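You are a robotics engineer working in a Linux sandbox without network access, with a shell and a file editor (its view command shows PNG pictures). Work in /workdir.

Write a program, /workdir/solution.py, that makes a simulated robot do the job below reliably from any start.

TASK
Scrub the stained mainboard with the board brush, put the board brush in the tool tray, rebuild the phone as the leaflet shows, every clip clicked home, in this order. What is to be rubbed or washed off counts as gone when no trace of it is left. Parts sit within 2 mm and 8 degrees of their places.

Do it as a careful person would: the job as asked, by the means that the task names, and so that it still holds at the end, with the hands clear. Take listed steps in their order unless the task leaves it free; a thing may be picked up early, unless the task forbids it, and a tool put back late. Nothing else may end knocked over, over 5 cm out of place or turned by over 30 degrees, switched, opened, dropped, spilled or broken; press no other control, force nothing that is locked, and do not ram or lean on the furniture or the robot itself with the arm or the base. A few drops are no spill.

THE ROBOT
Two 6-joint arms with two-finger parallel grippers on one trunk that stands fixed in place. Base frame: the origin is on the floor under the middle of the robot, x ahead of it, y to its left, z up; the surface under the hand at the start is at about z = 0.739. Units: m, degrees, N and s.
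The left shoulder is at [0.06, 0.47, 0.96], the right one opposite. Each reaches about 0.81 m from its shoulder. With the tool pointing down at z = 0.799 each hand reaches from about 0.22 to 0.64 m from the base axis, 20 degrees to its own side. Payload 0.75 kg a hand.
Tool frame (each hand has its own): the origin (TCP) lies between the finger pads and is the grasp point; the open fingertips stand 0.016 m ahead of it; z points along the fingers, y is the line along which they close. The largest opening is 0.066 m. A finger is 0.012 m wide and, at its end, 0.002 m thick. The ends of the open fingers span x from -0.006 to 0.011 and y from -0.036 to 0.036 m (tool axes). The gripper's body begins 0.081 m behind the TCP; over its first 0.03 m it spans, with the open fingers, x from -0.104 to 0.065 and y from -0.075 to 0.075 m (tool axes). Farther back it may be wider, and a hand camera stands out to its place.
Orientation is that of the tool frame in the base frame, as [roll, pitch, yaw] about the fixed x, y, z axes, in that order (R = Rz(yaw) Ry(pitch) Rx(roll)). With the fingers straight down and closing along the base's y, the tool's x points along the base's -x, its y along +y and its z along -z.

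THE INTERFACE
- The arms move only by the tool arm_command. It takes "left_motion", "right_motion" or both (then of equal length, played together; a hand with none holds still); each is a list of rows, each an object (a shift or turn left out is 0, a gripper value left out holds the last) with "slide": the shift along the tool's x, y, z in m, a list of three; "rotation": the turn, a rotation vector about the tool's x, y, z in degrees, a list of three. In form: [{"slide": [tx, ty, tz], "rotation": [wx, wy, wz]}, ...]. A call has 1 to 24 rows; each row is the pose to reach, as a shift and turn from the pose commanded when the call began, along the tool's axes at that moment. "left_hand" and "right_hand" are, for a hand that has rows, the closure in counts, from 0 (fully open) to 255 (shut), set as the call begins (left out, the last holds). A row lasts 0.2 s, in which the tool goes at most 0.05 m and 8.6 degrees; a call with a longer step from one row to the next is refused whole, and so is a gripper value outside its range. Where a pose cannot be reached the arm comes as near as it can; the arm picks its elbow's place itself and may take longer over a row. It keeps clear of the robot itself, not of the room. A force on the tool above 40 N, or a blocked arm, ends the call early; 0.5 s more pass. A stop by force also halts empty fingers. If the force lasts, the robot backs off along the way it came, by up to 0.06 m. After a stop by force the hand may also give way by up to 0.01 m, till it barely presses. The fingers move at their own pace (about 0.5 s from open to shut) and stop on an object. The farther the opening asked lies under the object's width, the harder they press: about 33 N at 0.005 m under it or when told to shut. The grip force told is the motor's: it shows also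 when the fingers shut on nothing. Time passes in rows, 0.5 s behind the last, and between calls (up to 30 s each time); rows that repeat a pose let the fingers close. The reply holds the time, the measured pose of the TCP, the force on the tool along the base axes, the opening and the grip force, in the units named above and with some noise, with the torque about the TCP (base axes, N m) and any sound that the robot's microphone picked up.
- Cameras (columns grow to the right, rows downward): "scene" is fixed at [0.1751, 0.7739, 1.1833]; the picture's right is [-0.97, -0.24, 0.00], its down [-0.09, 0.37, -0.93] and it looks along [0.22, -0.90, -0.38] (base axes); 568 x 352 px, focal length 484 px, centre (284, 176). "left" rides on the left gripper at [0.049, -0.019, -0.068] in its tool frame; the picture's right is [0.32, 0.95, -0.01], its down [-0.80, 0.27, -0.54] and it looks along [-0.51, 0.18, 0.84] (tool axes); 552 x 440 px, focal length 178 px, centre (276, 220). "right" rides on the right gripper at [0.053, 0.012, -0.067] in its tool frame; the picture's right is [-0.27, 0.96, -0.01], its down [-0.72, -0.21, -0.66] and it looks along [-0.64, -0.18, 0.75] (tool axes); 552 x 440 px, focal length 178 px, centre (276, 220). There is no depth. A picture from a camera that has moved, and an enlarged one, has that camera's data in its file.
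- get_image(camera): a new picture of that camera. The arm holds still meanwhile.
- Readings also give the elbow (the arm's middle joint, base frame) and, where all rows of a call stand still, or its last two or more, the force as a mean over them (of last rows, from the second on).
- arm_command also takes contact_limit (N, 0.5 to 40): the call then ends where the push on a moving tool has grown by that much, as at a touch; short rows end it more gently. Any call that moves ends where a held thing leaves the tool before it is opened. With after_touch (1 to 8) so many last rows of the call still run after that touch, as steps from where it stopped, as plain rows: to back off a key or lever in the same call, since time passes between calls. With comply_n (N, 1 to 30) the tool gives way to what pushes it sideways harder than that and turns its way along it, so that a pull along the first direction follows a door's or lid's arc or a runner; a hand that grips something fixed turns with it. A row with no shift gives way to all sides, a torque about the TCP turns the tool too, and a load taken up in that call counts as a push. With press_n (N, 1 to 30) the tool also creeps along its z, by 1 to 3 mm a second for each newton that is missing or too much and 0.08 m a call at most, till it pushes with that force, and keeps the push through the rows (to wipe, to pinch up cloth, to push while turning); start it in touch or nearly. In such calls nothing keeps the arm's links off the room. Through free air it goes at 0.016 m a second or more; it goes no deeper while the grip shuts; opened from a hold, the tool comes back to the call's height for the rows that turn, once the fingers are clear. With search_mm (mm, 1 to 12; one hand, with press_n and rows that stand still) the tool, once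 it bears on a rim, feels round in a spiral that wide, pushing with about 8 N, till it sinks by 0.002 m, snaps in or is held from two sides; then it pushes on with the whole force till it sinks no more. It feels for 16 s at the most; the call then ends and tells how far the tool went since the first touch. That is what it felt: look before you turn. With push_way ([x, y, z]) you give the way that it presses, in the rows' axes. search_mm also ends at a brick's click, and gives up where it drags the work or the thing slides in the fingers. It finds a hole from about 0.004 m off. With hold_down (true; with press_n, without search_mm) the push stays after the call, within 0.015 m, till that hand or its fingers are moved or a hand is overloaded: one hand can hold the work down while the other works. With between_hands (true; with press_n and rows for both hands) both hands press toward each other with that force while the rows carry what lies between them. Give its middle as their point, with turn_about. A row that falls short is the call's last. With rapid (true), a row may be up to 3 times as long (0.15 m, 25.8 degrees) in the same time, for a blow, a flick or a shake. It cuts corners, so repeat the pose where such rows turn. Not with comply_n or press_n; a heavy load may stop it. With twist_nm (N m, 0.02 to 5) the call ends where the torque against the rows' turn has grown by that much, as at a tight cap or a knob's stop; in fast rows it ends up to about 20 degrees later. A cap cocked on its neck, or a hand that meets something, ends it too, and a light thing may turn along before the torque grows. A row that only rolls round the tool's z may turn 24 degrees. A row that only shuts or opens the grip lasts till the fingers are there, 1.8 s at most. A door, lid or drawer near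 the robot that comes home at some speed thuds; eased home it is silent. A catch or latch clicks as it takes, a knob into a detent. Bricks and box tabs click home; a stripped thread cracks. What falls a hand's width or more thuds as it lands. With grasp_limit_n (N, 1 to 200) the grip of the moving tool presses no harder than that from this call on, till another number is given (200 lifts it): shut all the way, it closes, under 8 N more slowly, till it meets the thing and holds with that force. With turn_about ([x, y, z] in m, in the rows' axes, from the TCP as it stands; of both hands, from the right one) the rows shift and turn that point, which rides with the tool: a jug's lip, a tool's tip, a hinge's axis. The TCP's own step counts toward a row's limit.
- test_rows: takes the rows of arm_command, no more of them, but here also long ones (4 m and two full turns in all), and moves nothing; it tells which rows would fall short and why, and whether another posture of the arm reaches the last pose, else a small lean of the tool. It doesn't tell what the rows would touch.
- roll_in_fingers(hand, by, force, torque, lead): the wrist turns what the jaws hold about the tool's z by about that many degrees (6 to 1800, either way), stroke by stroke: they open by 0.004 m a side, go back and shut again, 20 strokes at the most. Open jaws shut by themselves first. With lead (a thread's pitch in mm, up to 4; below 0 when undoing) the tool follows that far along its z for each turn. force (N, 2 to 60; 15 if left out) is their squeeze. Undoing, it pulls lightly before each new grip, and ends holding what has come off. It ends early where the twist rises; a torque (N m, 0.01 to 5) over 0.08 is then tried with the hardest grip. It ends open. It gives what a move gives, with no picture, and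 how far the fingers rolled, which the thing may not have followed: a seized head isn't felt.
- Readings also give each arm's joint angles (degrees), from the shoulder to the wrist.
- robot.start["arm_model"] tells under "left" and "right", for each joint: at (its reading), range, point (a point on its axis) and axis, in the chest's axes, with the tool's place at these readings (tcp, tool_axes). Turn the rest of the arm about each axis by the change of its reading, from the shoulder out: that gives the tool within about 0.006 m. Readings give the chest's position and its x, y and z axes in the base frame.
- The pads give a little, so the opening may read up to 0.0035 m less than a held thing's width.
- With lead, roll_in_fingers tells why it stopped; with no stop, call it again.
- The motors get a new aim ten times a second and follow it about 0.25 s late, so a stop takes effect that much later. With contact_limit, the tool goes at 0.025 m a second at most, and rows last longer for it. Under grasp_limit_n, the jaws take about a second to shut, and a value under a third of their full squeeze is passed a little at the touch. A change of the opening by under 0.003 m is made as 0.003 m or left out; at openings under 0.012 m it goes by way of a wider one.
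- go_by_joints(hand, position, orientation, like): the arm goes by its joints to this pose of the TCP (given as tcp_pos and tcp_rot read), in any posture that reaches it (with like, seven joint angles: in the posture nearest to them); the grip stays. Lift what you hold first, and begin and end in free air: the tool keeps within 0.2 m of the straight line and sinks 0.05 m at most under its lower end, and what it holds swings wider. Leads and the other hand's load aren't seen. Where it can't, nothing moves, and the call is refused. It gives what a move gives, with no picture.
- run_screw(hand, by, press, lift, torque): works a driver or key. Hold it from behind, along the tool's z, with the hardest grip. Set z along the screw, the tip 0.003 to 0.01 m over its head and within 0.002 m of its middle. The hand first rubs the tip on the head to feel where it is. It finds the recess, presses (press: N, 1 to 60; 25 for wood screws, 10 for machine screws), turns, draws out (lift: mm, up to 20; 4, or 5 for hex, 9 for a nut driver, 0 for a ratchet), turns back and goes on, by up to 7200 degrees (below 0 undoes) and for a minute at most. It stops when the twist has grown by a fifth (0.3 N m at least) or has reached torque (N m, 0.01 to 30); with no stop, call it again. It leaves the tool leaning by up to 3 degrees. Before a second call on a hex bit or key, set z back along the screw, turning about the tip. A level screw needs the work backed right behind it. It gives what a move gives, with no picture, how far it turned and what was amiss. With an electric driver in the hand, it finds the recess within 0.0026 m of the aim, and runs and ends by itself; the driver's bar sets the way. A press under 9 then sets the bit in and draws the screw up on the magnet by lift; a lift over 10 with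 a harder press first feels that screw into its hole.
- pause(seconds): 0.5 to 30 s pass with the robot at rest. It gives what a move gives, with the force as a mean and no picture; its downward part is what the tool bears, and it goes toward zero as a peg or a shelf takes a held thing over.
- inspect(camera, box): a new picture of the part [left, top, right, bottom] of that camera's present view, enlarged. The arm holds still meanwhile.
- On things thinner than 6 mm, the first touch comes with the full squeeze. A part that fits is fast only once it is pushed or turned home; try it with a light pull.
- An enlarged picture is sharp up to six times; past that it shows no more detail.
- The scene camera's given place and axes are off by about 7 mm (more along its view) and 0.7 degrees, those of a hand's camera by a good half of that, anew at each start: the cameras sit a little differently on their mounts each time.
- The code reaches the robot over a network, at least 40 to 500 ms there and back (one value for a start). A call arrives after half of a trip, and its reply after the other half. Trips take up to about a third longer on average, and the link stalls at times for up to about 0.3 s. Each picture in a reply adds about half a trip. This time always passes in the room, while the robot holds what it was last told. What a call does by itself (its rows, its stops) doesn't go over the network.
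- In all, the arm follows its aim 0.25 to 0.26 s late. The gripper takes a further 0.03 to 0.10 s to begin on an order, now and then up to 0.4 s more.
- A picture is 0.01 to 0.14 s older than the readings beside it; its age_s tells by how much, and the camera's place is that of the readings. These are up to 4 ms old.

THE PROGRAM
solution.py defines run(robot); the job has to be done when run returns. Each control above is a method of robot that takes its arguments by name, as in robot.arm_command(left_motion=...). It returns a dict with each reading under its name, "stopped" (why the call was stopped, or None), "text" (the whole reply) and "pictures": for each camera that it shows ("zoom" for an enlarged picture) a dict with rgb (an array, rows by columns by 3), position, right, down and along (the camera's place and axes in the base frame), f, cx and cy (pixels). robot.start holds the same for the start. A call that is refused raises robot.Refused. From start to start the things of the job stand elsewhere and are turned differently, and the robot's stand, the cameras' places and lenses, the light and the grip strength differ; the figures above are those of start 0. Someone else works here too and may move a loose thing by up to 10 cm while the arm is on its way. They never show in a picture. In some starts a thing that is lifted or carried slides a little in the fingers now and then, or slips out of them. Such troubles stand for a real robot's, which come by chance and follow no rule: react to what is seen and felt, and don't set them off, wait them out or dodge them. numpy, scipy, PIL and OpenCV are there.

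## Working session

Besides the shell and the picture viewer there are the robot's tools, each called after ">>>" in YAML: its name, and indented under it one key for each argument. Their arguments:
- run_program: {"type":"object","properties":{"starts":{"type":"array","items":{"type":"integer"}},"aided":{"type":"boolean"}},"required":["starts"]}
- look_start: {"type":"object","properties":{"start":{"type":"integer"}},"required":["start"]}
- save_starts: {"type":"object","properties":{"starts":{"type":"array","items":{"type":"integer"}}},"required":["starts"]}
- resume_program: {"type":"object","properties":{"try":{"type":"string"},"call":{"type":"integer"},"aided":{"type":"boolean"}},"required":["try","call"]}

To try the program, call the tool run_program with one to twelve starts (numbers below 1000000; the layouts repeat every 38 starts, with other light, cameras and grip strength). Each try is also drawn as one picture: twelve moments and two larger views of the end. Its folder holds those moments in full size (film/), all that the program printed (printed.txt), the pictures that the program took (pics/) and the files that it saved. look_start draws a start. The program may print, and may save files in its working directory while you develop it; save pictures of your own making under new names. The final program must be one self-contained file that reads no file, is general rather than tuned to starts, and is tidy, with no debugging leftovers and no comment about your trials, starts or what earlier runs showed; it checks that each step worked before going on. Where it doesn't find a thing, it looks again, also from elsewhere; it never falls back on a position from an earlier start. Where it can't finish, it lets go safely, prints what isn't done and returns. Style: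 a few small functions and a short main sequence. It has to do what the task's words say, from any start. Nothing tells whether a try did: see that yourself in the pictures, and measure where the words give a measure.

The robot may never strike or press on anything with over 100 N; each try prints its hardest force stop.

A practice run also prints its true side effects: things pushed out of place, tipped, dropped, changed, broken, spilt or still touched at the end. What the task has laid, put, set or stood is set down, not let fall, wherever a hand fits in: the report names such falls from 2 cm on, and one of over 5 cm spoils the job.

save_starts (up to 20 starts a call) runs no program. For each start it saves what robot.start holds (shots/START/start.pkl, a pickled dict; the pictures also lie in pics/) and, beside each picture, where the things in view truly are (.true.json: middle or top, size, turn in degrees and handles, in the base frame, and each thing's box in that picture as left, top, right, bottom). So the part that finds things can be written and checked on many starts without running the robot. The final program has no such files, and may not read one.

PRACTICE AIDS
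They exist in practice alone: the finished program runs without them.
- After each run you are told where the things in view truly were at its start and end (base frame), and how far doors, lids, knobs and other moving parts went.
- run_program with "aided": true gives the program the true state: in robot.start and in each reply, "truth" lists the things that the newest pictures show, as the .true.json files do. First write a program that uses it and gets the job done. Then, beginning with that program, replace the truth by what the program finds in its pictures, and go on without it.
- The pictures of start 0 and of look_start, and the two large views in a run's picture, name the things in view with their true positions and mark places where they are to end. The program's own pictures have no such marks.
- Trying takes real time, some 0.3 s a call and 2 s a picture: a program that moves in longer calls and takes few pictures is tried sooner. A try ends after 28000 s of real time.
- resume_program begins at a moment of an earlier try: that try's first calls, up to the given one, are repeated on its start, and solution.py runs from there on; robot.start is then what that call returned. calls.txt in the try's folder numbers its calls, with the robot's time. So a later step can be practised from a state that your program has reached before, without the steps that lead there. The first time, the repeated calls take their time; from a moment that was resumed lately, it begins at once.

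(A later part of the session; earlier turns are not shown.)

```bash
cd /workdir && cat src/f_plan.py src/g_hand.py
```

```text
# ---------------------------------------------------------------- planning

CARRY = 46      # how high over the table the fingertips travel
BODY = np.c_[polygon(65, 25, 0, 50, -104, 25, -104, -25, 0, -50, 65, -25), np.full(6, -81)]    # the gripper's corners
SHANKS = np.concatenate([Fingers(20).blades(length) for length in (25, 50)])[:, [4, 7]].reshape(-1, 3)


def hand_angles(T):
    """The yaw and the lean of a tool pose."""
    yaw = heading(T[:, 1]) - 90
    return yaw, heading([-T[2, 2], T[:3, 2] @ spin(yaw * Z)[:3, 0]])


def spread(poses, points):
    """The points at each of many poses."""
    return points @ np.swapaxes(poses[..., :3, :3], -1, -2) + poses[..., None, :3, 3]


def off_trunk(T):
    """How far the gripper's body stays from the robot's own at these tool poses."""
    return (spread(T, BODY) @ [1, 0, 0.3]).min(-1) - 434


def strain(arm, T):
    """How awkward tool poses are for an arm; infinite where it cannot take them."""
    q = inverse(arm.side, T) - arm.offsets(np.array([0, 62, 45, 0, 45, 0]))
    _, lift, elbow, twist, bend, roll = np.moveaxis(abs(q), -1, 0)
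    lean = np.degrees(np.arccos(np.clip(-T[..., 2, 2], -1, 1)))
    terms = [lean / 40, (55 - elbow) / 15, (lift - 64) / 4, twist / 70, (28 - bend) / 15, roll / 300, 1 - off_trunk(T) / 35]
    possible = (lift < 70) & (elbow > 20) & (twist < 100) & (bend > 15) & (bend < 118) & (roll < 160) & (terms[-1] < 1)
    return np.where(possible, np.square(np.maximum(terms, 0)).sum(0), np.inf)


def effort(bench, T):
    """The strain of tool poses for each arm; infinite too where the hand would meet the jig or the trays."""
    cost = np.array([strain(arm, T) for arm in bench.arms])
    some = np.isfinite(cost).any(0)
    x, y, z = np.moveaxis(spread(inv(bench.phone.pose) @ T[some], np.r_[BODY, SHANKS]), -1, 0)
    blocked = ((abs(x) < 102) & (abs(y) < 60) & (z < 7)).any(1) | (z[:, :len(BODY)] < 16 - JIG).any(1)
    cost[:, some] += np.where(blocked, np.inf, 0)
    return cost


def aloft(arm, T, height=CARRY):
    return raised(T, max(0, arm.belief.table + height - apply(T, TIP)[2]))


def in_reach(arm, T, elbow=45):
    """The pose, shifted as far as it takes to keep the hand over the bench and the elbow bent."""
    T = pose([max(0, 25 - off_trunk(T)), max(0, arm.fence - T[1, 3]), 0]) @ T
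    inward = pose(-2 * unit((T[:3, 3] - SHOULDER[arm.side]) * [T[0, 3] > 330, 1, 0]))
    while arm.joints_for(T)[2] < elbow:
        T = inward @ T
    return T


def route(arm, A, B):
    """Tool poses from A to B along which the wrist stays within its limits and a held thing stays level."""
    (yaw_a, lean_a), (yaw_b, lean_b) = hand_angles(A), hand_angles(B)
    q_a, q_b = arm.joints_for(A), arm.joints_for(B)
    turn = wrap(yaw_b - yaw_a)
    for turn in (turn, turn - np.copysign(360, turn)):
        n = int(max(norm(B[:3, 3] - A[:3, 3]) / 29, np.hypot(turn, lean_b - lean_a) / 6.3)) + 1
        stops = np.linspace([*apply(A, TIP), yaw_a, lean_a], [*apply(B, TIP), yaw_a + turn, lean_b], n + 1)
        path = [in_reach(arm, hand_pose(s[:3], *s[3:]), min(40, q_a[2], q_b[2])) for s in stops[1:-1]] + [B]
        q = np.array([q_a] + [arm.joints_for(T) for T in path])
        if abs(np.diff(q, axis=0)).max() < 45 and abs(q[1:, [3, 5]]).max() < 172 and q[:, 4].max() < 124:
            return path
    return None


def pinch(lean, depth):
    """The tool pose with the blades centred on the origin and their lowest corner so far under it."""
    T = hand_pose([0, 0, 5 * abs(np.sin(np.radians(lean))) - depth], 0, lean)
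    blade = apply(T, np.r_[BLADE_END[1:3], BLADE_END[1:3] + 30 * BLADE_TAPER[1:3]])
    corner = blade[:2, 2].argmin()
    sides = [np.interp(0, blade[i, 2] + [0, 1e-3, 2e-3], blade[i, 0]) for i in ([corner, 0, 2], [corner, 1, 3])]
    return pose(-np.mean(sides) * X) @ T


def on_posts(item, table):
    return tilt(item.pose) < 10 and POST - 4 < item.pose[2, 3] - table < JIG - 1


def grasps(item, table):
    """All ways to pinch an item where it lies: tool poses, widths, and what speaks against each."""
    options, floor = [], table + TRAY if on_posts(item, table) else item.foot
    for x, y, yaw, width, against in item.grips:
        centre, closing = apply(item.pose, [x, y, item.waist]), (item.pose @ spin(yaw * Z))[:3, 1]
        fingers = Fingers(width + 6).outline()[::7]
        for lean in range(-40, 51, 5):
            T = pinch(lean, min(item.depth, centre[2] - floor))
            for flip, shift in product((-90, 90), (0,) if item.thin else (0, -3.5, 3.5)):
                G = pose(centre, (heading(closing) + flip) * Z) @ pose(shift * X) @ T
                crowded = 0 if on_posts(item, table) else item.clutter(apply(inv(item.pose) @ G, fingers))
                missed = sum(np.exp(-(norm(as_vector(inv(G) @ item.pose @ M)[3:]) / 25) ** 2) for M in item.misses)
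                options.append((G, width, against + abs(shift) / 4 + 15 * closing[2] ** 2 + 25 * crowded + 2 * missed))
    return [np.array(column) for column in zip(*options)]


def hindrance(phone, T, widths):
    """How far fingers round things of these widths have to stay over the tool poses T, to clear what is in the phone."""
    tips = np.array([np.concatenate(Fingers(width + 3).blades(4)) for width in widths])
    return np.maximum(0, -phone.shape.clearance(spread(inv(phone.pose) @ T, tips), 2.5))


def easiest(bench, cost, starts, ends, widths):
    """Of the ways to carry, indexed by arm, end and grasp, the cheapest that a wrist can follow."""
    for a, end, g in zip(*np.unravel_index(np.argsort(cost, None)[:150], cost.shape)):
        arm = bench.arms[a]
        if np.isfinite(cost[a, end, g]) and route(arm, aloft(arm, starts[g]), aloft(arm, ends[end, g])):
            return Carry(arm, starts[g], widths[g], ends[end, g], end, cost[a, end, g])
    return Carry(None, None, 0, None, 0, np.inf)


Carry = namedtuple("Carry", "arm start width end goal cost")


def plan_carry(bench, item, goals, stops=()):
    """The first leg of the easiest way to one of the goals, if need be by way of stops on the table."""
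    starts, widths, against = grasps(item, bench.belief.table)
    ends = np.array([*goals, *stops])[:, None] @ inv(level(item.pose)) @ starts
    cost, is_stop = effort(bench, ends), np.arange(len(ends)) >= len(goals)
    if isinstance(item, Part):
        cost[:, ~is_stop] += (hindrance(bench.phone, ends[~is_stop], widths) / 3) ** 2
        against += hindrance(bench.phone, starts, widths) ** 2
    rest = np.where(is_stop, np.inf, 0)
    for _ in range(2):
        onward = (cost + rest[:, None]).min(1, keepdims=True)
        rest[is_stop] = 1.5 + 1.5 * item.thin + (cost + onward).min((0, 2))[is_stop]
    rest += norm(ends[:, 0, :3, 1] - starts[0, :3, 1], axis=1) * item.shape.radius / 150
    return easiest(bench, (effort(bench, starts) + against)[:, None] + cost + rest[:, None], starts, ends, widths)


def plan_turn(bench, item, stops):
    """The carry to one of the stops that turns an item farthest toward upright."""
    starts, widths, against = grasps(item, bench.belief.table)
    options = [(stop[:3, 3] + height * Z, heading(stop[:3, 3] - shoulder), lean) for stop in stops[::len(stops) // 6 + 1]
               for shoulder in SHOULDER.values() for lean in range(-45, 61, 5) for height in (8, 14, 20)]
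    ends = np.array([hand_pose(*option) for option in options])
    up = unit(item.pose[:3, 2] @ starts[:, :3, :3] * [1, 0, 1])
    askew = np.degrees(np.arccos(np.clip(ends[:, 2, :3] @ up.T, -1, 1)))
    release = effort(bench, ends) + [(tip[2] - bench.belief.table) / 15 for tip, _, _ in options]
    cost = (effort(bench, starts) + against)[:, None] + release[..., None] + askew / 12 + 5 * (askew > 91)
    return easiest(bench, cost, starts, np.broadcast_to(ends[:, None], (*askew.shape, 4, 4)), widths)


def plan_touch(bench, part):
    """The arm, the tool pose and the opening that best bring a corner of each fingertip onto a part in the phone."""
    T = bench.phone.pose @ part.nearest_seat(inv(bench.phone.pose) @ part.pose)
    point = np.r_[apply(part.pose, part.button)[:2], apply(T, part.button)[2]]
    options = [(hand_pose(point, heading(part.pose[:, 0]) + yaw, lean) @ pose([-5.8 * np.sign(lean), 0, 0.2]),
                (part.span / (abs(spin(yaw * Z)[:2, 1]) + 1e-6)).min())
               for yaw in range(0, 360, 15) for lean in (-20, -12, 12, 16, 20, 25, 30, 35, 40, 45, 50)]
    room = np.array([bench.phone.shape.clearance(apply(inv(bench.phone.pose) @ G, Fingers(opening).outline()[::3]), 1.5)
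                     for G, opening in options])
    poses = np.array([G for G, _ in options])
    cost = (effort(bench, poses) + 3 * np.minimum(room - 0.3, 0) ** 2
            + [np.minimum(strain(arm, raised(poses, -30)), 20) + 0.5 * (arm is not bench.arm) for arm in bench.arms])
    if not np.isfinite(cost.min()):
        raise Trouble(f"no fingertip gets to the {part.name}")
    a, k = np.unravel_index(cost.argmin(), cost.shape)
    return bench.arms[a], *options[k]


# ---------------------------------------------------------------- handling

def travel(arm, T, **options):
    """Bring the tool to a pose over the things on the table."""
    start, end = aloft(arm, arm.tool), aloft(arm, T)
    path = route(arm, start, end)
    if path:
        return arm.go(start, *path, T, **options)
    if arm.load:
        raise Trouble(f"the wrist cannot turn the {arm.load.name} that far")
    arm.go(in_reach(arm, aloft(arm, start, 130)))
    arm.swing(in_reach(arm, aloft(arm, end, 130)))
    arm.go(end, T, **options)


def overlook(arm, point, distance, turn=0, least_lean=0):
    """A tool pose that points at the point from this high over it, leaning as little as the arm's reach allows."""
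    yaw = heading(point - SHOULDER[arm.side])
    options = np.array([hand_pose(point, yaw, lean) @ spin(turn * Z) @ pose([-8, 0, -distance / np.cos(np.radians(lean))])
                        for lean in range(least_lean, 55, 5)])
    return in_reach(arm, options[np.argmin(strain(arm, options) + np.arange(len(options)) / 4)], 30)


def viewpoint(arm, T, point, side):
    """A tool pose turned like T, from which the camera sees the point past the fingers, so many degrees to one side."""
    T = aloft(arm, T)
    eye, ray = (T @ arm.mount)[:3, 3], T[:3, :3] @ np.tan(np.radians([-12, side, 45]))
    return in_reach(arm, pose(point - eye - ray * (point - eye)[2] / ray[2]) @ T, 30)


def look(arm, thing, **options):
    arm.snap(thing.middle, 2 * thing.shape.radius + 16 + 2 * options.get("within", 0))
    return arm.see(thing, **options)


def follow(arm, thing):
    """Look at a thing again, trusting this view most for where it lies across."""
    arm.belief.loosen(thing.slot, [.4, .4, .1, 0, 0, .2])
    return look(arm, thing, least=0.25)


def examine(arm, thing, T, hiding=(), spare=0):
    """Measure where a thing is from two sides, with the hand turned as in T. So many of the views may fail."""
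    for side, within in ((-20, 12), (20, 5)):
        travel(arm, viewpoint(arm, T, apply(T, TIP), side), opening=None if arm.load else 66)
        if thing.shape.radius > 60:
            arm.snap(apply(T, TIP), 100)
        spare -= not look(arm, thing, within=within, hiding=hiding)
        if spare < 0:
            raise Trouble(f"the {thing.name} is not where it was")


def tied(T, thing):
    """A function that gives the pose T, shifted and turned about the vertical as the thing has been since."""
    then = thing.pose
    return lambda: pose(thing.pose[:3, 3], heading((thing.pose @ inv(then))[:, 0]) * Z) @ pose(-then[:3, 3]) @ T


def reach_round(item, carry):
    """Bring the open fingers round an item. Gives the pose in the tool's axes that it will have once they shut."""
    arm, grasp, pads = carry.arm, tied(carry.start, item), TIP + np.c_[box(10, carry.width), np.zeros(4)]
    examine(arm, item, grasp())
    item.misses.append(inv(item.pose) @ grasp())
    lowest = apply(grasp(), BLADE_END)[:, 2].min() - item.foot
    above = 3 + apply(item.pose, item.shape.points)[:, 2].max() - item.foot - lowest
    arm.go(aloft(arm, grasp()), raised(grasp(), above + 2), opening=carry.width + 8)
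    if not follow(arm, item):
        raise Trouble(f"the {item.name} is not where it was")
    arm.steer(raised(grasp(), above), pads, 0.9, 2, 15)
    arm.rise(apply(grasp(), TIP)[2] - arm.tip[2] + 0.5, pace=4)
    item.loose = True
    if lowest < 2.5 and not TRAY + 3 < item.foot - arm.belief.table < JIG - 1:
        arm.push(6, arm.tool)
        arm.push(0.5, arm.tool)
    else:
        arm.steer(grasp(), pads, 1.3, 0.5 + item.roughness[2], 10)
    follow(arm, item)
    DEBUG.say("before", as_vector(inv(grasp()) @ arm.tool), arm.force)
    return nudge(as_vector(inv(arm.tool) @ grasp()) * [1, 0, 1, 0, 1, 0]) @ inv(grasp()) @ item.pose


def pick(item, carry):
    """Pinch an item as planned, and lift it. Tells whether the fingers have it squarely."""
    arm, held = carry.arm, reach_round(item, carry)
    height = arm.tip[2]
    arm.grip(0, 6, grasp_limit_n=15)
    squarely = abs(arm.opening + 0.7 - carry.width) < (1.5 if item.small else 3.5)
    if arm.opening < 0.5 * min(carry.width, 12) or not squarely and item.foot > arm.belief.table + POST - 4:
        raise Trouble(f"the fingers missed the {item.name}")
    arm.belief.put(item, held, item.roughness + [.4, .4, .3, 1, 1, 1.5], arm)
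    arm.load = item
    look(arm, item)
    arm.rise(20)
    DEBUG.say("opening %.1f of %.1f, rose %.1f" % (arm.opening, carry.width, arm.tip[2] - height))
    if arm.tip[2] < height + 14.5:
        arm.rise(height - arm.tip[2], pace=4)
        let_go(arm, item.place, np.full(6, 3))
        raise Trouble(f"the {item.name} does not come away freely")
    item.misses.clear()
    return squarely


def check_load(arm):
    """Measure how the load sits in the fingers, where it may have slid."""
    item, slide = arm.load, np.array([3, 3, 3, 12, 12, 4])
    arm.snap(item.middle, 2 * item.shape.radius + 22)
    (T, _, S), view = arm.belief.expect(arm, item), arm.sight()[0]
    still = fit(view, item.shape, T, S + np.diag(0.04 * slide) ** 2)[0]
    slid = max(fit(view, item.shape, T, S + np.diag(slide) ** 2, hint)[0] for hint in arm.hints(item, 9))
    DEBUG.say("  load %.2f %.2f" % (still, slid))
    slid = slid > max(0.4, still + 0.12)
    arm.belief.loosen(item.slot, slide * (1 if slid else 0.04))
    if not arm.see(item, 0.18, within=9 * slid):
        raise Trouble(f"the {item.name} is not to be seen in the fingers")


def let_go(arm, T, doubt):
    """Open the fingers a little, expect their load at T, and draw them up."""
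    item, arm.load = arm.load, None
    arm.belief.put(item, T, doubt)
    arm.grip(arm.opening + 4.5 + 5 * item.roughness[1])
    arm.rise(15)


def set_down(arm, T, floor):
    """Bring the load to the tool pose T, or as near as keeps it and the fingers just off the floor, and let it go."""
    item = arm.load
    lowest = apply(T, np.r_[apply(item.pose, item.shape.hull), BLADE_END])[:, 2].min()
    T = raised(T, max(0, floor + 0.5 - lowest))
    travel(arm, raised(T, 8))
    arm.steer(raised(T, 6), [TIP], 3, 2, 5)
    arm.rise(apply(T, TIP)[2] - arm.tip[2], pace=3)
    let_go(arm, raised(item.place, floor - item.foot), [2, 2, 1, 3, 3, 3])


def rub(arm, spot, width):
    """Stroke the held brush to and fro along the x of the pose spot, working across this width."""
    held = inv(arm.load.pose @ BRISTLES)
    T = spot @ pose(-width / 2 * Y) @ held
    travel(arm, raised(T, 10), opening=0, grasp_limit_n=200)
    arm.steer(raised(T, 6), [TIP], 1.5, 2, 6)
    arm.rise(-9, pace=3)
    arm.push(3, arm.tool)
    spot = raised(spot, arm.tip[2] - apply(T, TIP)[2])
    floor = arm.tip[2] - 3
    strokes = [spot @ pose([9 * (-1) ** k, y, 0]) @ held
               for k, y in enumerate(np.arange(-width / 2 - 2, width / 2 + 4, 0.5).clip(-width / 2, width / 2 + 1))]
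    for k in range(0, len(strokes), 7):
        arm.go(*strokes[k:k + 7], pace=7, force=3)
        DEBUG.say("  rub", apply(inv(spot) @ arm.load.place, BRISTLES[:3, 3]), arm.force, arm.opening)
        if arm.tip[2] < floor or arm.opening < 5:
            raise Trouble(f"the {arm.load.name} gives way in the fingers")
    arm.rise(12, pace=4)
    check_load(arm)


def lay_in(arm, phone, seat):
    """Hold the load just over its seat in the phone and let it go."""
    part = arm.load

    def over(gap):
        T = seat @ inv(part.pose)
        points = np.vstack([apply(T, Fingers(arm.opening + wider).outline()) for wider in (0, 2.5, 4.5)]
                           + [apply(seat, part.shape.hull)])
        return phone.pose @ raised(T, gap + max(1, -phone.shape.clearance(points, 1)))

    def check():
        arm.snap(apply(phone.pose @ seat, [0, 0, 0]), 120)
        check_load(arm)
        arm.belief.loosen(phone.slot, [.2, .2, 0, 0, 0, .15])
        arm.see(phone, hiding=[part])

    arm.belief.loosen(phone.slot, [.5, .5, 0, 0, 0, .4])
    examine(arm, phone, over(20), [part], spare=1)
    arm.go(over(15), over(6))
    check()
    for _ in range(4):
        corners = apply(part.pose, part.shape.corners())
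        arm.steer(over(1.3), corners, 0.2, 0.7)
        check()
        miss = apply(part.place, part.shape.corners()) - apply(phone.pose @ seat, part.shape.corners())
        DEBUG.say("hover", as_vector(inv(phone.pose @ seat) @ part.place), arm.force)
        if abs(miss[:, :2]).max() < 0.35:
            break
    let_go(arm, phone.pose @ raised(seat, 1), [.7, .7, 1.5, 3, 3, 2])


def misfit(arm, phone, part):
    """Look at a part in the phone from three sides. Gives the motion that leads from its seat to where it lies."""
    seat, sights = part.nearest_seat(inv(phone.pose) @ part.pose), []
    arm.belief.loosen(phone.slot, [.5, .5, 0, 0, 0, .4])
    for turn in np.array([100, 0, -100]) * np.copysign(1, arm.q[5] * MIRROR[arm.side][5]):
        T = overlook(arm, part.middle, 30 + part.shape.radius / 2, turn)
        travel(arm, viewpoint(arm, T, part.middle, 20), opening=66)
        arm.snap(part.middle, 2 * part.shape.radius + 24)
        seen = look(arm, phone, within=4, hiding=[part])
        sights.append((arm.sight()[0], inv(phone.seen) if seen else inv(phone.pose) @ arm.eye))
    doubt = 1.2, 1.2, .5, 40 / part.shape.radius, 40 / part.shape.radius, 3
    quality, T = max((triangulate(part.shape, sights, raised(seat, lift), 0.5, doubt) for lift in (0, 1.4)), key=first)
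    DEBUG.misfit(arm, part, seat, sights, quality, T)
    if quality < 0.33:
        raise Trouble(f"the {part.name} is not to be seen at its seat")
    arm.belief.put(part, phone.pose @ T, np.ones(6))
    return as_vector(inv(seat) @ T) * [1, 1, 1, 1, 1, part.fold < 24]


def touch(arm, T, opening):
    """Set the fingertips down lightly at the pose T."""
    travel(arm, raised(T, 10), opening=opening)
    for allowed in (1.1, 1.2, 1.3, 1.5, 1.8, np.inf):
        arm.steer(raised(T, 5), TIP + np.outer([-.5, .5], opening * Y), 0.6, 1, 15)
        arm.rise(apply(T, TIP)[2] - arm.tip[2] - 0.5, pace=3)
        if norm((arm.tip - apply(T, TIP))[:2]) < allowed:
            return arm.push(2.5, arm.tool)
        arm.rise(5)


def press(arm, limit):
    """Bear down harder and harder, up to a force or a step past a click, and let up. Gives how low the fingertips got."""
    T, clicks, out = arm.tool, arm.clicks, []
    for force in range(7, 50, 5):
        clicked = arm.clicks > clicks
        arm.push(force, T)
        out.append("%d:%.1f/%d%s" % (force, (arm.tip - apply(T, TIP))[2], arm.force[2], "C" * (arm.clicks - clicks)))
        if clicked or norm(arm.force) > limit:
            break
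    DEBUG.say("press", np.round(hand_angles(T)), arm.tip - apply(T, TIP), *out)
    height = arm.tip[2]
    arm.push(0, T)
    arm.rise(12, pace=5)
    return height
```

```bash
cd /workdir && cat src/h_bench.py src/i_job.py
```

```text
# --------------------------------------------------------------- the bench

class Scan:
    """A sharp picture of a square of the table from high above, kept to be searched."""

    def __init__(self, arm, aim, height=290, turn=0):
        aim, self.half = np.r_[aim[:2], arm.belief.table + POST], 0.43 * (height + 85)
        travel(arm, overlook(arm, aim, height, turn), opening=66)
        self.plane = pose(aim - self.half / 5 * unit(arm.tool[:3, 0] * [1, 1, 0]))
        arm.snap()
        for corner in box(self.half, self.half):
            arm.snap(apply(self.plane, [*corner, 0]), 1.3 * self.half)
        self.view, eye = arm.sight()[0].flattened(inv(arm.eye) @ self.plane, self.half + 35, 0.7)
        self.eye = arm.eye @ eye
        self.spots = self.survey(1.6).spots(8)
        DEBUG.scan(self, arm)

    def survey(self, cell, spot=None):
        plane, half = (inv(self.eye) @ self.plane, self.half + 30 * cell) if spot is None else (spot, 16)
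        return Survey(self.view, plane, half, cell, TRAY_WHITE)

    def find(self, thing):
        """Where a thing may lie, as (likeness, pose)."""
        shape, lies = thing.shape, thing.lies(1.6)
        if shape.radius < 12:
            found = [max((self.survey(0.7, spot).find(shape, yaws, 1, attitude)[0] for attitude, yaws in lies[:2]), key=first)
                     for spot in self.spots]
        else:
            found = self.survey(np.clip(shape.radius / 30, 1.2, 2)).find(shape, lies[0][1], 2)
        return [(likeness, self.eye @ T) for likeness, T in found]


def candidates(scans, thing, passed):
    """Points where the scans suggest a thing, the likeliest first, but none near the points passed."""
    points = []
    for likeness, T in sorted((found for scan in scans for found in scan.find(thing)), key=first, reverse=True):
        if all(norm((T[:3, 3] - point)[:2]) > 12 for point in points + passed):
            points.append(apply(T, thing.shape.face * Z))
    return points


class Bench:
    """The two arms and what they know of the things before them."""

    def __init__(self, robot):
        self.belief = Belief(739)
        self.arms, self.arm = [Arm(robot, self.belief, side) for side in ("left", "right")], None
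        self.phone, self.parts = Thing("phone frame", Shape(JIG_TOP + FRAME)), phone_parts()
        self.brush = Item("board brush", 1, HEAD_GRIP, 11, 5)
        self.brush.roughness = np.array([1.5, 0.7, 1.5, 8, 1, 0.7])
        self.scans, self.emptied, self.room = [], [], None

    def use(self, arm):
        """Make this the working arm, and take the other one out of its way."""
        if arm is not self.arm:
            if self.arm:
                self.arm.go(aloft(self.arm, self.arm.tool), in_reach(self.arm, aloft(self.arm, self.arm.tool, 130), 60))
            self.arm = None
            for each in sorted(self.arms, key=lambda a: a is arm):
                each.swing(hand_pose([330, (0.6 if each is arm else 0.85) * SHOULDER[each.side][1], 930], 0))
            self.arm = arm
        return arm

    def arm_for(self, point):
        spans = [norm((point - SHOULDER[arm.side])[:2]) for arm in self.arms]
        return self.use(self.arm if self.arm and spans[self.arms.index(self.arm)] < 640 else self.arms[np.argmin(spans)])

    def find_phone(self, arm):
        for aim in ((440, -50), (420, -250), (420, 150)):
            for likeness, T in Scan(arm, aim).find(self.phone):
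                DEBUG.say("phone?", likeness, as_vector(T))
                self.belief.put(self.phone, raised(T, self.belief.table + JIG - T[2, 3]), [30, 30, 0, .02, .02, 5])
                travel(arm, overlook(arm, T[:3, 3], 160))
                if look(arm, self.phone, least=0.55, within=40, yaws=np.add.outer([0, 180], [-6, -3, 0, 3, 6]).ravel()):
                    return
        raise Trouble("the phone frame is not to be seen")

    def calibrate(self, arm):
        """Learn where the camera sits from its view of the fingers, and the joints' errors from views of the phone."""
        travel(arm, overlook(arm, np.r_[330, 0.32 * SHOULDER[arm.side][1], self.belief.table], 90))
        for opening in (66, 33.13, 8.02):
            arm.grip(opening)
            arm.fingers.shape = Fingers(opening - 0.1)
            for side in (-1, 1) if opening > 30 else (0,):
                arm.snap(apply(arm.tool, TIP + [0, side * opening / 2, -5]), 45)
            arm.see(arm.fingers)
        good = 0
        for distance, turn, lean in 2 * [(120, 0, 10), (85, 70, 0), (65, -60, 15), (55, 0, 35), (60, 0, -10)]:
            travel(arm, overlook(arm, self.phone.pose[:3, 3], distance if good else 120, turn, lean), opening=66)
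            for x in (-45, 45):
                arm.snap(apply(self.phone.pose, x * X), 120)
            good += arm.see(self.phone, 0.55, within=40) > 0
            if good == 5:
                return
        raise Trouble(f"the {arm.side} camera does not make out the phone frame")

    def survey(self, turn=0):
        """Scan the whole bench."""
        self.scans, self.emptied = [], []
        for arm in sorted(self.arms, key=lambda a: a is not self.arm):
            inner, outer = self.phone.pose[1, 3] + ([130, 380] if arm.side == "left" else [-110, -290])
            for aim in ((290, inner), (460, inner), (630, inner), (610, outer), (440, outer), (270, outer)):
                self.scans.append(Scan(self.use(arm), aim, turn=turn))

    def get_bearings(self):
        self.find_phone(self.use(self.arms[1]))
        for arm in self.arms[::-1]:
            self.calibrate(self.use(arm))
            arm.fence = self.phone.pose[1, 3] - 420
            DEBUG.say("cal", self.belief.state[arm.slot], self.belief.table, as_vector(self.phone.pose))
        self.phone.shape = Shape(FRAME)
        self.survey()
        self.stops(self.brush)

    # finding things

    def leads(self, item):
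        """Points at which to look for an item, and whether they have to be checked from high up first."""
        if item.pose is None:
            yield from ((point, True) for point in candidates(self.scans, item, self.emptied)[:5])
        else:
            last = item.middle
            yield last, False
            for turn in (0, 70):
                scan = Scan(self.arm_for(last), last, 240, turn)
                yield from ((point, True) for point in candidates([scan], item, [])[:3])
        for turn in (50, -50):
            self.survey(turn)
            yield from ((point, True) for point in candidates(self.scans, item, [])[:7])
            item.loose = True

    def inspect(self, item, point, height):
        """Look at a point from two sides. Gives the score and the pose of the item there, and the sights."""
        arm, sights = self.arm_for(point), []
        for side in (-17, 17):
            travel(arm, viewpoint(arm, overlook(arm, point, height), point, side), opening=66)
            arm.snap(point, 2 * item.shape.radius + 65)
            sights.append(arm.sight())
        score, T = recognise(item, sights, point, 20)
        DEBUG.inspected(self, item, point, height, score, T, sights)
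        doubtful = item.small and score > 0.8 and (score < 1.2 or tilt(T) > 20)
        rivals = [part for part in self.parts if doubtful and part.small and part is not item]
        if not -8 < T[2, 3] - self.belief.table < 40 or any(recognise(rival, sights, T[:3, 3], 3)[0] > score for rival in rivals):
            score = 0
        return score, T, sights

    def locate(self, item):
        """Find an item and measure how it lies."""
        for point, doubtful in self.leads(item):
            for height in [280] * doubtful + [45 + item.shape.radius]:
                score, T, sights = self.inspect(item, point, height)
                point = apply(T, item.shape.face * Z)
                if score < (0.85 if height == 280 else 1.1):
                    break
            else:
                flat = tilt(T) < 20 and np.ptp(apply(T, item.shape.corners())[:, 2]) < 1 + item.shape.radius / 20
                self.belief.put(item, level(T) if flat else T, [1.5, 1.5, 1.5, *[0.2 if flat else 3] * 2, 2])
                item.clutter = Clutter(item, sights)
                self.emptied.append(point)
                return
        raise Lost(f"the {item.name} is nowhere to be seen")

    def find_tool_tray(self):
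        """The pose of the floor of the long green tray, and its length and width."""
        for shift in ((-170, -170), (-170, -270), (-170, -50), (-70, -170), (-170, 150), (0, -300)):
            aim = np.maximum(self.phone.pose[:3, 3] + [*shift, 0], [280, -np.inf, 0])
            scan = Scan(self.arm_for(aim), aim, 330, heading(aim - SHOULDER[self.arm.side]))
            red, green, blue = cv2.split(np.log(scan.survey(1).image))
            mask = cv2.morphologyEx(np.uint8((green > red + 0.3) & (green > blue + 0.15)), cv2.MORPH_OPEN, np.ones((3, 3)))
            for contour in cv2.findContours(mask, cv2.RETR_EXTERNAL, cv2.CHAIN_APPROX_SIMPLE)[0]:
                centre, size, yaw = cv2.minAreaRect(contour)
                if 195 < max(size) < 280 and 45 < min(size) < 90:
                    centre = apply(scan.plane, [*np.subtract(centre, len(mask) / 2), TRAY - POST])
                    DEBUG.say("tray", centre, np.round(size), round(yaw), )
                    return pose(centre, (yaw + 90 * (size[1] > size[0])) * Z), np.array([max(size), min(size)])
        raise Lost("the tool tray is nowhere to be seen")

    def stops(self, item):
        """Level poses of an item on bare table, which is told by the colour around the jig."""
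        if not self.arm.load:
            aim = self.phone.pose[:3, 3] * [0.75, 0.4, 0]
            scan = Scan(self.arm, aim, 330, heading(aim - SHOULDER[self.arm.side]))
            survey = scan.survey(3)
            hue = np.log(cv2.GaussianBlur(survey.image, (0, 0), 0.7)) @ [[1, 0, 0], [-1, 1, 0.25], [0, -1, 0]]
            self.grid = np.diag([1 / 3, 1 / 3, 1, 1]) @ pose(np.full(3, 1.5 * len(hue))) @ inv(scan.plane)
            rim = self.cells(apply(self.phone.pose, np.c_[disc(2) * [135, 95], np.zeros(32)]), hue)
            bare = norm(hue - np.median(hue[rim][survey.shown[rim]], 0), axis=2) < 0.13
            bare &= survey.shown & ((features(survey.image)[..., 2:] ** 2).sum(2) < 0.3)
            self.room = 3 * cv2.distanceTransform(np.uint8(bare), cv2.DIST_L2, 3)
            DEBUG.room(survey.image, self.room)
        yaws = range(0, 360 // item.fold, 15)
        places = np.array([pose([x, y, self.belief.table], yaw * Z) for x in np.arange(260, self.phone.pose[0, 3] + 30, 20)
                           for y in range(-260, 261, 20)
                           if self.room[self.cells(np.array([x, y, 0]), self.room)] > 25 for yaw in yaws]).reshape(-1, 4, 4)
        places = places[self.room[self.cells(spread(places, item.shape.hull[::4]), self.room)].min(1) > 12]
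        return np.random.default_rng(len(self.emptied)).permutation(places)[:240]

    def cells(self, points, image):
        cells = apply(self.grid, points).astype(int).clip(0, len(image) - 1)
        return cells[..., 1], cells[..., 0]


# ----------------------------------------------------------------- the job

TRIES = 6


def take(bench, item, goals):
    """Get an item that has been located into a hand that can bring it to one of the goals. Gives that carry."""
    for _ in range(10):
        if tilt(item.pose) > 12:
            carry, direct = plan_turn(bench, item, bench.stops(item)), False
        else:
            carry = plan_carry(bench, item, goals)
            if carry.cost > 3:
                carry = plan_carry(bench, item, goals, bench.stops(item))
            direct = carry.goal < len(goals)
        if carry.arm is None:
            raise Trouble(f"no arm can carry the {item.name} to its place")
        DEBUG.say("plan", item.name, carry.arm.side, "direct" if direct else "STOP", np.round(hand_angles(carry.start)),
                  np.round(hand_angles(carry.end)), carry.width, "cost %.1f" % carry.cost)
        bench.use(carry.arm)
        if pick(item, carry) and direct:
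            check_load(carry.arm)
            return carry
        if direct:
            raise Trouble(f"the {item.name} sits askew in the fingers")
        set_down(carry.arm, carry.end, bench.belief.table)
        bench.locate(item)
    raise Trouble(f"the {item.name} does not come to lie the right way")


def recover(bench):
    """After a step that failed: get the working hand empty and into free air."""
    arm = bench.arm
    if arm is None:
        return
    item = arm.load
    if item and arm.opening > 2 and "left the tool" not in str(arm.reply["stopped"]):
        arm.rise(8)
        arm.swing(in_reach(arm, aloft(arm, arm.tool), 30))
        ends = bench.stops(item) @ inv(level(item.place)) @ arm.tool
        cost = effort(bench, ends)[bench.arms.index(arm)]
        for k in np.argsort(cost)[:np.isfinite(cost).sum()]:
            if route(arm, arm.tool, aloft(arm, ends[k])):
                return set_down(arm, ends[k], bench.belief.table)
    if item:
        arm.load = None
        bench.belief.put(item, raised(item.place, bench.belief.table + TRAY - item.foot), np.full(6, 10))
    arm.grip(min(66, arm.opening + 6))
    arm.rise(max(10, bench.belief.table + 60 - arm.tip[2]), pace=8)
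    arm.swing(in_reach(arm, raised(arm.tool, 10), 30))


def persist(bench, step, *arguments):
    """Try a step till it works."""
    for attempt in range(TRIES):
        try:
            if attempt:
                recover(bench)
            return step(bench, *arguments)
        except Trouble as trouble:
            DEBUG.say("TROUBLE", trouble)
            if attempt == TRIES - 1:
                raise


def stains(arm, board, T):
    """Look at the board past the brush from two sides. Gives the points of it that are brown."""
    points = []
    for side in (-30, 30):
        travel(arm, viewpoint(arm, T, apply(board.pose, BOARD_MIDDLE), side))
        if look(arm, board, within=8, hiding=[arm.load]):
            image, shown = top_view(arm.view, inv(arm.eye) @ board.pose @ pose(2.5 * Z), 33, 0.5)
            red, green, blue = cv2.split(np.log(image))
            grid = np.dstack(np.meshgrid(*2 * [np.arange(-33, 33, 0.5)]))
            open_board = np.all([board.shape.label(grid + shift) == 1 for shift in disc(3)[::4]], 0)
            brown = shown & open_board & (green > blue + 0.3) & (abs(red - green - 0.17) < 0.22)
            points.append(grid[cv2.blur(np.float32(brown), (5, 5)) > 0.5])
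    DEBUG.say("stains", [len(p) for p in points])
    if not points:
        raise Trouble(f"the {board.name} is not where it was")
    return np.concatenate(points)


def scrub(bench, board):
    """Brush the board till no stain shows, and lay the brush back."""
    brush = bench.brush
    bench.locate(board)
    middle = apply(board.pose, BOARD_MIDDLE)
    yaw = heading(min((middle - shoulder for shoulder in SHOULDER.values()), key=norm))
    bench.locate(brush)
    carry = take(bench, brush, [pose(middle, yaw * Z) @ inv(BRISTLES)])
    stains(carry.arm, board, carry.end)
    spot, width = BOARD_MIDDLE, 26
    for _ in range(4):
        rub(carry.arm, pose(apply(board.pose, spot), yaw * Z), width)
        left = stains(carry.arm, board, carry.end)
        if not len(left):
            return set_down(carry.arm, carry.start, bench.belief.table)
        spot, width = np.r_[left.mean(0), spot[2]], 14
    raise Trouble(f"the stain does not come off the {board.name}")


def stow(bench, brush):
    """Put the brush in the tool tray."""
    brush.grips, brush.waist = HANDLE_GRIPS, 8
    tray, _ = bench.find_tool_tray()
    bench.locate(brush)
    carry = take(bench, brush, [tray @ pose(y * Y, yaw * Z) for y in (-5, 0, 5) for yaw in (0, 180)])
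    set_down(carry.arm, carry.end, tray[2, 3])
    tray, size = bench.find_tool_tray()
    bench.locate(brush)
    if (abs(apply(inv(tray) @ brush.pose, brush.shape.corners())) > [*size / 2, 8]).any():
        raise Trouble(f"the {brush.name} does not lie in the tool tray")


def settle(bench, part):
    """Slide a part that lies about its seat into it and press it, till it has clicked or lies low, and looks right."""
    for attempt in range(8):
        error = misfit(bench.arm, bench.phone, part)
        askew = max(norm(error[:2]) / 1.15, norm(error[3:5]) / (2 + 60 / part.shape.radius), abs(error[5]) / 4)
        if part.home and askew < 1 + min(0.5, 0.1 * attempt + 0.5 * part.clip):
            return
        arm, T, opening = plan_touch(bench, part)
        aim = tied(T, bench.phone)
        examine(bench.use(arm), bench.phone, T, [part], spare=2)
        clicks = arm.clicks
        touch(arm, aim(), opening)
        DEBUG.say("touch", arm.tip - apply(aim(), TIP), arm.opening, "askew %.1f" % askew)
        if askew > 1 or attempt or part.small and not part.clip:
            way = part.pose[:3, :2] @ (np.radians([error[4], -error[3]]) * part.shape.radius / 2 - error[:2])
            arm.drag(unit(way * [1, 1, 0]) * (norm(error[:2]) + (0.3 if part.thin and part.clip else 1)), -error[5])
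            DEBUG.say("dragged", arm.tip - apply(aim(), TIP))
        height = press(arm, 31 if part.clip else 12) - apply(aim(), TIP)[2]
        part.home = (part.home or arm.clicks > clicks) if part.clip else height < 0.4 + part.shape.radius / 100 + attempt / 20
        DEBUG.say("height %.1f" % height, part.home)
        if part.home and part.clip and not part.thin:
            return
    raise Trouble(f"the {part.name} does not go home")


def install(bench, part):
    """Put a part in the phone. One that lies at its seat already is by turns settled there and laid in anew."""
    phone = bench.phone
    if not (part.home and part.clip):
        bench.locate(part)
        off = as_vector(inv(phone.pose @ part.nearest_seat(inv(phone.pose) @ part.pose)) @ part.pose)
        part.worked = not part.worked and norm(off[:2]) < 4 and norm(off[3:]) < 25
        if not part.worked:
            carry = take(bench, part, [phone.pose @ seat for seat in part.seats])
            lay_in(carry.arm, phone, part.seats[carry.goal])
        part.home = False
    settle(bench, part)
    part.loose = False
    phone.shape = Shape(phone.shape.prisms + moved(part.shape.prisms, part.nearest_seat(inv(phone.pose) @ part.pose)))
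```

```bash
cd /workdir && cat src/z_debug.py x_common.py x10.py x11.py x12.py
```

```text
import pickle, time, re, os
np.set_printoptions(precision=2, suppress=True, linewidth=200)


def draw_fit(view, shape, T, T0=None, size=300, label=''):
    P = shape.edges(inv(T)[:3, 3])[0]
    C = apply(T, P); P = P[view.clear(C)]; C = apply(T, P)
    best = None
    for f, c, im in view.pictures:
        u = C[:, :2] / C[:, 2:] * f + c
        ok = ((u > 0) & (u < im.shape[1::-1])).all(1)
        if best is None or ok.sum() * f > best[0]: best = (ok.sum() * f, f, c, im, u[ok])
    _, f, c, im, u = best
    lo, hi = (u.min(0), u.max(0)) if len(u) else (np.zeros(2), np.array(im.shape[1::-1]))
    w = min(max((hi - lo).max() * 1.15 + 40, 60), 552); k = size / w; o = (lo + hi) / 2 - w / 2
    out = cv2.warpAffine(np.uint8(255 * ((im[..., ::-1] - 12).clip(0, 255) / 255) ** .75), np.c_[np.eye(2) * k, -o * k], (size, size), flags=cv2.INTER_CUBIC)
    for TT, col, st in ((T0, (0, 0, 255), 4), (T, (0, 255, 0), 1)):
        if TT is None: continue
        C = apply(TT, P[::st])
        for x, y in np.round((C[:, :2] / C[:, 2:] * f + c - o) * k).astype(int):
            if 0 <= x < size and 0 <= y < size: out[y, x] = col
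    cv2.putText(out, label, (2, 11), 0, .38, (0, 0, 0), 3); cv2.putText(out, label, (2, 11), 0, .38, (0, 255, 255), 1)
    return out


class DEBUG:
    n = 0; npic = 0; calls = 0; log = None; txt = None

    @classmethod
    def keep(c, *a):
        if c.log is None: c.log = open('log.pkl', 'wb')
        pickle.dump(a, c.log); c.log.flush()

    @classmethod
    def say(c, *a):
        if c.txt is None: c.txt = open('log.txt', 'w')
        print('[%d %ds]' % (c.calls, getattr(c, 'time', 0)), *a, file=c.txt, flush=True)

    @classmethod
    def picture(c, arm, p):
        c.npic += 1
        arm.view.ids = getattr(arm.view, 'ids', []) + [c.npic]
        c.keep('pic', c.npic, p['f'], p['cx'], p['cy'], cv2.imencode('.jpg', p['rgb'][..., ::-1], [cv2.IMWRITE_JPEG_QUALITY, 95])[1], arm.side, arm.q, arm.eye, arm.mount, arm.opening, arm.belief.table, arm.belief.state[arm.slot])

    @classmethod
    def fit(c, arm, view, thing, T, S, move, quality, surprise):
        c.n += 1
        c.say('  fit', c.n, 'pic', c.npic, arm.side[0], thing.name, 'held' if thing.hand else '', 'q %.2f s %.1f' % (quality, surprise), move, 'sd', np.sqrt(np.diag(S)))
        im = draw_fit(view, thing.shape, T @ nudge(move), T, label='%d %s q%.2f s%.1f' % (c.n, thing.name, quality, surprise))
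        c.keep('fit', c.n, thing.name, view.ids, view.screens, T, S, move, quality, surprise, cv2.imencode('.png', im)[1], arm.side, arm.q, bool(thing.hand))

    @classmethod
    def guess(c, thing, likeness, qualities, T):
        c.guesses = getattr(c, 'guesses', [])[-20:] + [(round(float(likeness), 2), np.array(qualities), round(tilt(T)), T[:3, 3])]

    @classmethod
    def scan(c, scan, arm):
        c.keep('scan', c.calls, arm.view.ids, arm.view.screens, arm.eye, scan.plane, scan.half)

    @classmethod
    def room(c, image, room):
        im = np.uint8((image[..., ::-1] - 12).clip(0, 255)); im[room == 0, 1] //= 2; im[room > 25, 0] = 255
        cv2.imwrite('room%d.png' % c.calls, im.transpose(1, 0, 2)[::-1, ::-1])

    @classmethod
    def tpose(c, n):
        t = c.truth[n]; return pose(np.r_[t['centre'][:2], t['foot_top_z'][0]] * 1000, t['yaw'] * Z)

    @classmethod
    def rel(c, n):
        if n not in c.truth: return ()
        return np.round(as_vector(inv(c.tpose('phone frame')) @ c.tpose(n))[[0, 1, 2, 5]], 1), 'tilt', c.truth[n]['tilt']

    @classmethod
    def inspected(c, bench, item, point, height, score, T, sights):
        c.n += 1; t = c.truth.get(item.name)
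        c.say('INSPECT', c.n, item.name, 'h%d' % height, 'score %.2f' % score, 'like', c.guesses[-1][0], np.round(T[:3, 3] - bench.belief.table * Z, 1), 'off %.0f' % norm((T[:3, 3] - point)[:2]), 'tilt %.0f yaw %.0f' % (tilt(T), heading(T[:, 0])),
              *(('true', np.round(np.array(t['centre'][:2]) * 1000), t['tilt'], t['yaw']) if t else ()))
        im = np.hstack([draw_fit(v, item.shape, inv(e) @ T, None, 150, '%d %s %.2f' % (c.n, item.name[:12], score)) for v, e in sights])
        c.keep('fit', c.n, item.name, [v.ids for v, e in sights], [v.screens for v, e in sights], [e for v, e in sights], point, T, score, 0, cv2.imencode('.png', np.vstack([im, 0 * im]))[1], bench.arm.side, bench.arm.q, 'inspect')

    @classmethod
    def misfit(c, arm, part, seat, sights, quality, T):
        c.n += 1
        c.say('MISFIT', c.n, part.name, 'q %.2f' % quality, np.round(as_vector(inv(pose(seat[:3, 3])) @ T @ inv(seat) @ pose(seat[:3, 3])), 1), *c.rel(part.name))
        im = [draw_fit(v, part.shape, inv(e) @ T, inv(e) @ seat, 150, '%d %s %.2f' % (c.n, part.name[:12], quality)) for v, e in sights]
        im = np.vstack([np.hstack(im[:2]), np.hstack([im[2], 0 * im[2]])])
        c.keep('fit', c.n, part.name, [v.ids for v, e in sights], [v.screens for v, e in sights], [e for v, e in sights], seat, T, quality, 0, cv2.imencode('.png', im)[1], arm.side, arm.q, 'misfit')

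    @classmethod
    def move(c, arm):
        r = arm.reply
        c.keep('move', c.calls, arm.side, arm.command, arm.q, arm.force, arm.tool, r['time_s'], r[arm.side + '_moment'], arm.opening, arm.squeeze); c.time = r['time_s']
        extra = [l for l in r['text'].split('\n') if not re.match(r'(time_s|left_|right_|chest|stops so far|left joints allow|right joints allow)', l) and l.strip()]
        if r['stopped'] or extra: c.say('  TEXT', extra)

    @classmethod
    def steer(c, arm, attempt, miss, n):
        if attempt == 0: c.trail = []
        u = spin(heading(arm.tip - SHOULDER[arm.side]) * Z)[:3, :3]
        e = np.r_[miss[:3 * n].reshape(-1, 3).mean(0) @ u, miss[3 * n:] @ u]
        c.trail.append((e, arm.q.copy(), arm.command.copy()))

    @classmethod
    def steered(c, arm):
        c.keep('steer', c.calls, c.trail)
        c.say('  steer', len(c.trail) - 1, 'from', c.trail[0][0], 'to', c.trail[-1][0], 'q', np.round(arm.q))

    @classmethod
    def wrap(c, robot):
        class W:
            start = robot.start; Refused = robot.Refused
            def __getattr__(s, name):
                def f(**k):
                    r = getattr(robot, name)(**k); c.calls += 1
                    if 'truth' in r: c.truth.update({t['name']: t for t in r['truth']})
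                    return r
                return f
        c.truth = {t['name']: t for t in robot.start.get('truth', [])}
        return W()

    @classmethod
    def checkpoint(c, state, label):
        def enc(o, seen):
            if type(o).__name__ == 'W': return ('robot',)
            if isinstance(o, Shape): return ('shape', o.prisms)
            if isinstance(o, View): return ('view', [(f, m, np.float16(i)) for f, m, i in o.pictures if f > 5000])
            if isinstance(o, (list, tuple)): return ('list' if isinstance(o, list) else 'tuple', [enc(x, seen) for x in o])
            if isinstance(o, dict): return ('dict', [(enc(k, seen), enc(x, seen)) for k, x in o.items() if k not in ('pictures', 'truth')])
            if type(o).__name__ in globals() and hasattr(o, '__dict__'):
                if id(o) in seen: return ('ref', id(o))
                seen.add(id(o)); return ('obj', id(o), type(o).__name__, enc(o.__dict__, seen))
            return ('val', o)
        pickle.dump((enc(state, set()), c.calls, c.n, c.npic, c.truth), open('ck%d.pkl' % c.calls, 'wb'))
        c.say('CHECKPOINT', label)

    @classmethod
    def restore(c, robot, path):
        objs = {}
        def dec(e):
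            k = e[0]
            if k == 'robot': return robot
            if k == 'shape': return Shape(e[1])
            if k == 'view':
                v = View(); v.pictures = [(f, m, np.float32(i)) for f, m, i in (e[1] if len(e) > 1 else [])]; return v
            if k in ('list', 'tuple'): return (list if k == 'list' else tuple)([dec(x) for x in e[1]])
            if k == 'dict': return {dec(a): dec(b) for a, b in e[1]}
            if k == 'ref': return objs[e[1]]
            if k == 'obj':
                o = objs[e[1]] = object.__new__(globals()[e[2]]); o.__dict__.update(dec(e[3])); return o
            return e[1]
        e, c.calls, c.n, c.npic, c.truth = pickle.load(open(path, 'rb'))
        return dec(e)

say=DEBUG.say
def tpose(n):
    t=DEBUG.truth[n];return pose(np.r_[t['centre'][:2],t['foot_top_z'][0]]*1000,t['yaw']*Z)
def rel(n):
    t=DEBUG.truth[n];return np.round(as_vector(inv(tpose('phone frame'))@tpose(n))[[0,1,2,5]],1),'tilt',t['tilt'],'h',round(1000*(t['foot_top_z'][1]-t['foot_top_z'][0]))

import traceback,glob
def resumed(robot):
    """the checkpoint whose arms stand like the robot's now"""
    for f in sorted(glob.glob('/workdir/runs/%s/ck*.pkl'%RES)):
        if f.endswith('ck%d.pkl'%CALL): return DEBUG.restore(robot,f)
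def refresh(b):
    b.belief.lasting=[0,*b.arms[0].slot,*b.arms[1].slot]
    new=phone_parts()
    for p,n in zip(b.parts,new):
        for k,v in n.__dict__.items():
            if k not in ('pose','hand','slot','clutter','misses'): setattr(p,k,v)
def main(robot):
    if robot.start['time_s']>1: b,k0=resumed(robot);refresh(b)
    else: b,k0=Bench(robot),0;b.get_bearings()
    steps=[(scrub,b.parts[5]),(stow,b.brush)]+[(install,p) for p in b.parts]
    for k,(f,p) in list(enumerate(steps))[k0:]:
        DEBUG.checkpoint((b,k),'%d %s cpu %d'%(k,p.name,time.process_time()))
        if k>LAST: return
        try: persist(b,f,p)
        except Trouble: recover(b)
    DEBUG.checkpoint((b,99),'end')
def run(robot):
    try: main(DEBUG.wrap(robot))
    except Exception: say(traceback.format_exc()[-900:])

def pick2(item, carry, push, grip):
    arm, width, grasp = carry.arm, carry.width, tied(carry.start, item)
    pads = TIP + np.c_[box(10, width), np.zeros(4)]
    examine(arm, item, grasp())
    above = 3 + apply(item.pose, item.shape.points)[:, 2].max() - apply(grasp(), BLADE_END)[:, 2].min()
    arm.go(aloft(arm, grasp()), raised(grasp(), above + 2), opening=width + 8)
    follow(arm, item)
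    arm.steer(raised(grasp(), above), pads, 0.9, 2, 15)
    arm.rise(apply(grasp(), TIP)[2] - arm.tip[2] + 0.5, pace=4)
    arm.push(max(6,push), arm.tool)
    arm.push(push, arm.tool)
    follow(arm, item)
    held, height = inv(arm.tool) @ item.pose, arm.tip[2]
    ends=apply(arm.tool,pads)[:,2]-arm.belief.table
    f=arm.force[2]
    arm.grip(0, 9, grasp_limit_n=grip)
    o=arm.opening
    if arm.opening < 0.5 * min(width, 12):
        raise Trouble(f"missed {ends} {f}")
    arm.belief.put(item, held, [1, 1, .3, 1, 1, 2], arm)
    arm.load = item
    look(arm, item)
    p0=item.pose
    DEBUG.say('TRY grip',ends,'f',f,'open %.1f sq %.0f'%(o,arm.squeeze))
    arm.push(0,arm.tool)
    arm.rise(14)
    check_load(arm);p1=item.pose
    T=arm.tool
    for k in range(3):
        arm.go(*[pose([0,0,dz])@pose(apply(T,TIP),a*Z)@pose(-apply(T,TIP))@T for dz,a in ((15,10),(0,-10))],T)
        arm.steer(T,pads,0.01,0.01,12)
    check_load(arm)
    DEBUG.say('TRY held',as_vector(inv(p0)@p1),as_vector(inv(p0)@item.pose),arm.opening)
    set_down(arm,grasp0[0],arm.belief.table)
grasp0=[None]
def table_test(robot):
    b=Bench(robot);b.get_bearings()
    import os
    st=int(os.getcwd().split('start')[-1])
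    k,lean={40:(10,0),44:(10,20),56:(10,0),54:(10,20),42:(12,10),52:(13,10),57:(9,10)}[st]
    item=b.parts[k];b.locate(item)
    stops=b.stops(item)
    starts,widths,against=grasps(item,b.belief.table)
    ends=stops[:,None]@inv(level(item.pose))@starts
    c=easiest(b,(effort(b,starts)+against)[:,None]+effort(b,ends),starts,ends,widths)
    b.use(c.arm);pick(item,c);set_down(c.arm,c.end,b.belief.table)
    V=[(8,6),(0.5,15),(8,15),(0.5,6),(15,8),(8,200),(8,3)]
    for push,grip in V if st%4==0 else V[::-1]:
        DEBUG.checkpoint((b,0),'')
        try:
            b.locate(item)
            starts,widths,against=grasps(item,b.belief.table)
            cost=effort(b,starts)+against+np.array([abs(abs(hand_angles(T)[1])-lean) for T in starts])/2
            a,g=np.unravel_index(cost.argmin(),cost.shape);arm=b.use(b.arms[a]);grasp0[0]=starts[g]
            DEBUG.say('TRY',item.name,'push',push,'grip',grip,arm.side,np.round(hand_angles(starts[g])),widths[g])
            pick2(item,Carry(arm,starts[g],widths[g],starts[g],0,0),push,grip)
        except Trouble as t:
            DEBUG.say('TRY FAIL',str(t)[:70]);recover(b)

lay_in0=lay_in
def settle_test(robot,st):
    b=Bench(robot);b.get_bearings();rng=np.random.default_rng(st)
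    global lay_in
    for k in ([0,1,2,3,8] if st%2 else [5,7,9,10,11,12,13]):
        p=b.parts[k];offs=[1.3*spin(rng.uniform(0,360)*Z)[:3,0]*(k<9 or rng.random()<.5)]
        def lay_in(arm,phone,seat):
            o=offs.pop() if offs else 0*X;say('OFFSET',o)
            lay_in0(arm,phone,pose(o)@seat)
        DEBUG.checkpoint((b,k+2),'%d %s cpu %d'%(k+2,p.name,time.process_time()))
        if DEBUG.time>1500: return
        try: persist(b,install,p)
        except Trouble: recover(b)
    DEBUG.checkpoint((b,99),'end')
TRIES=2
def main(robot):
    st=int(os.getcwd().split('start')[-1])
    table_test(robot) if st in (40,44,56,54,42,52,57) else settle_test(robot,st)
```

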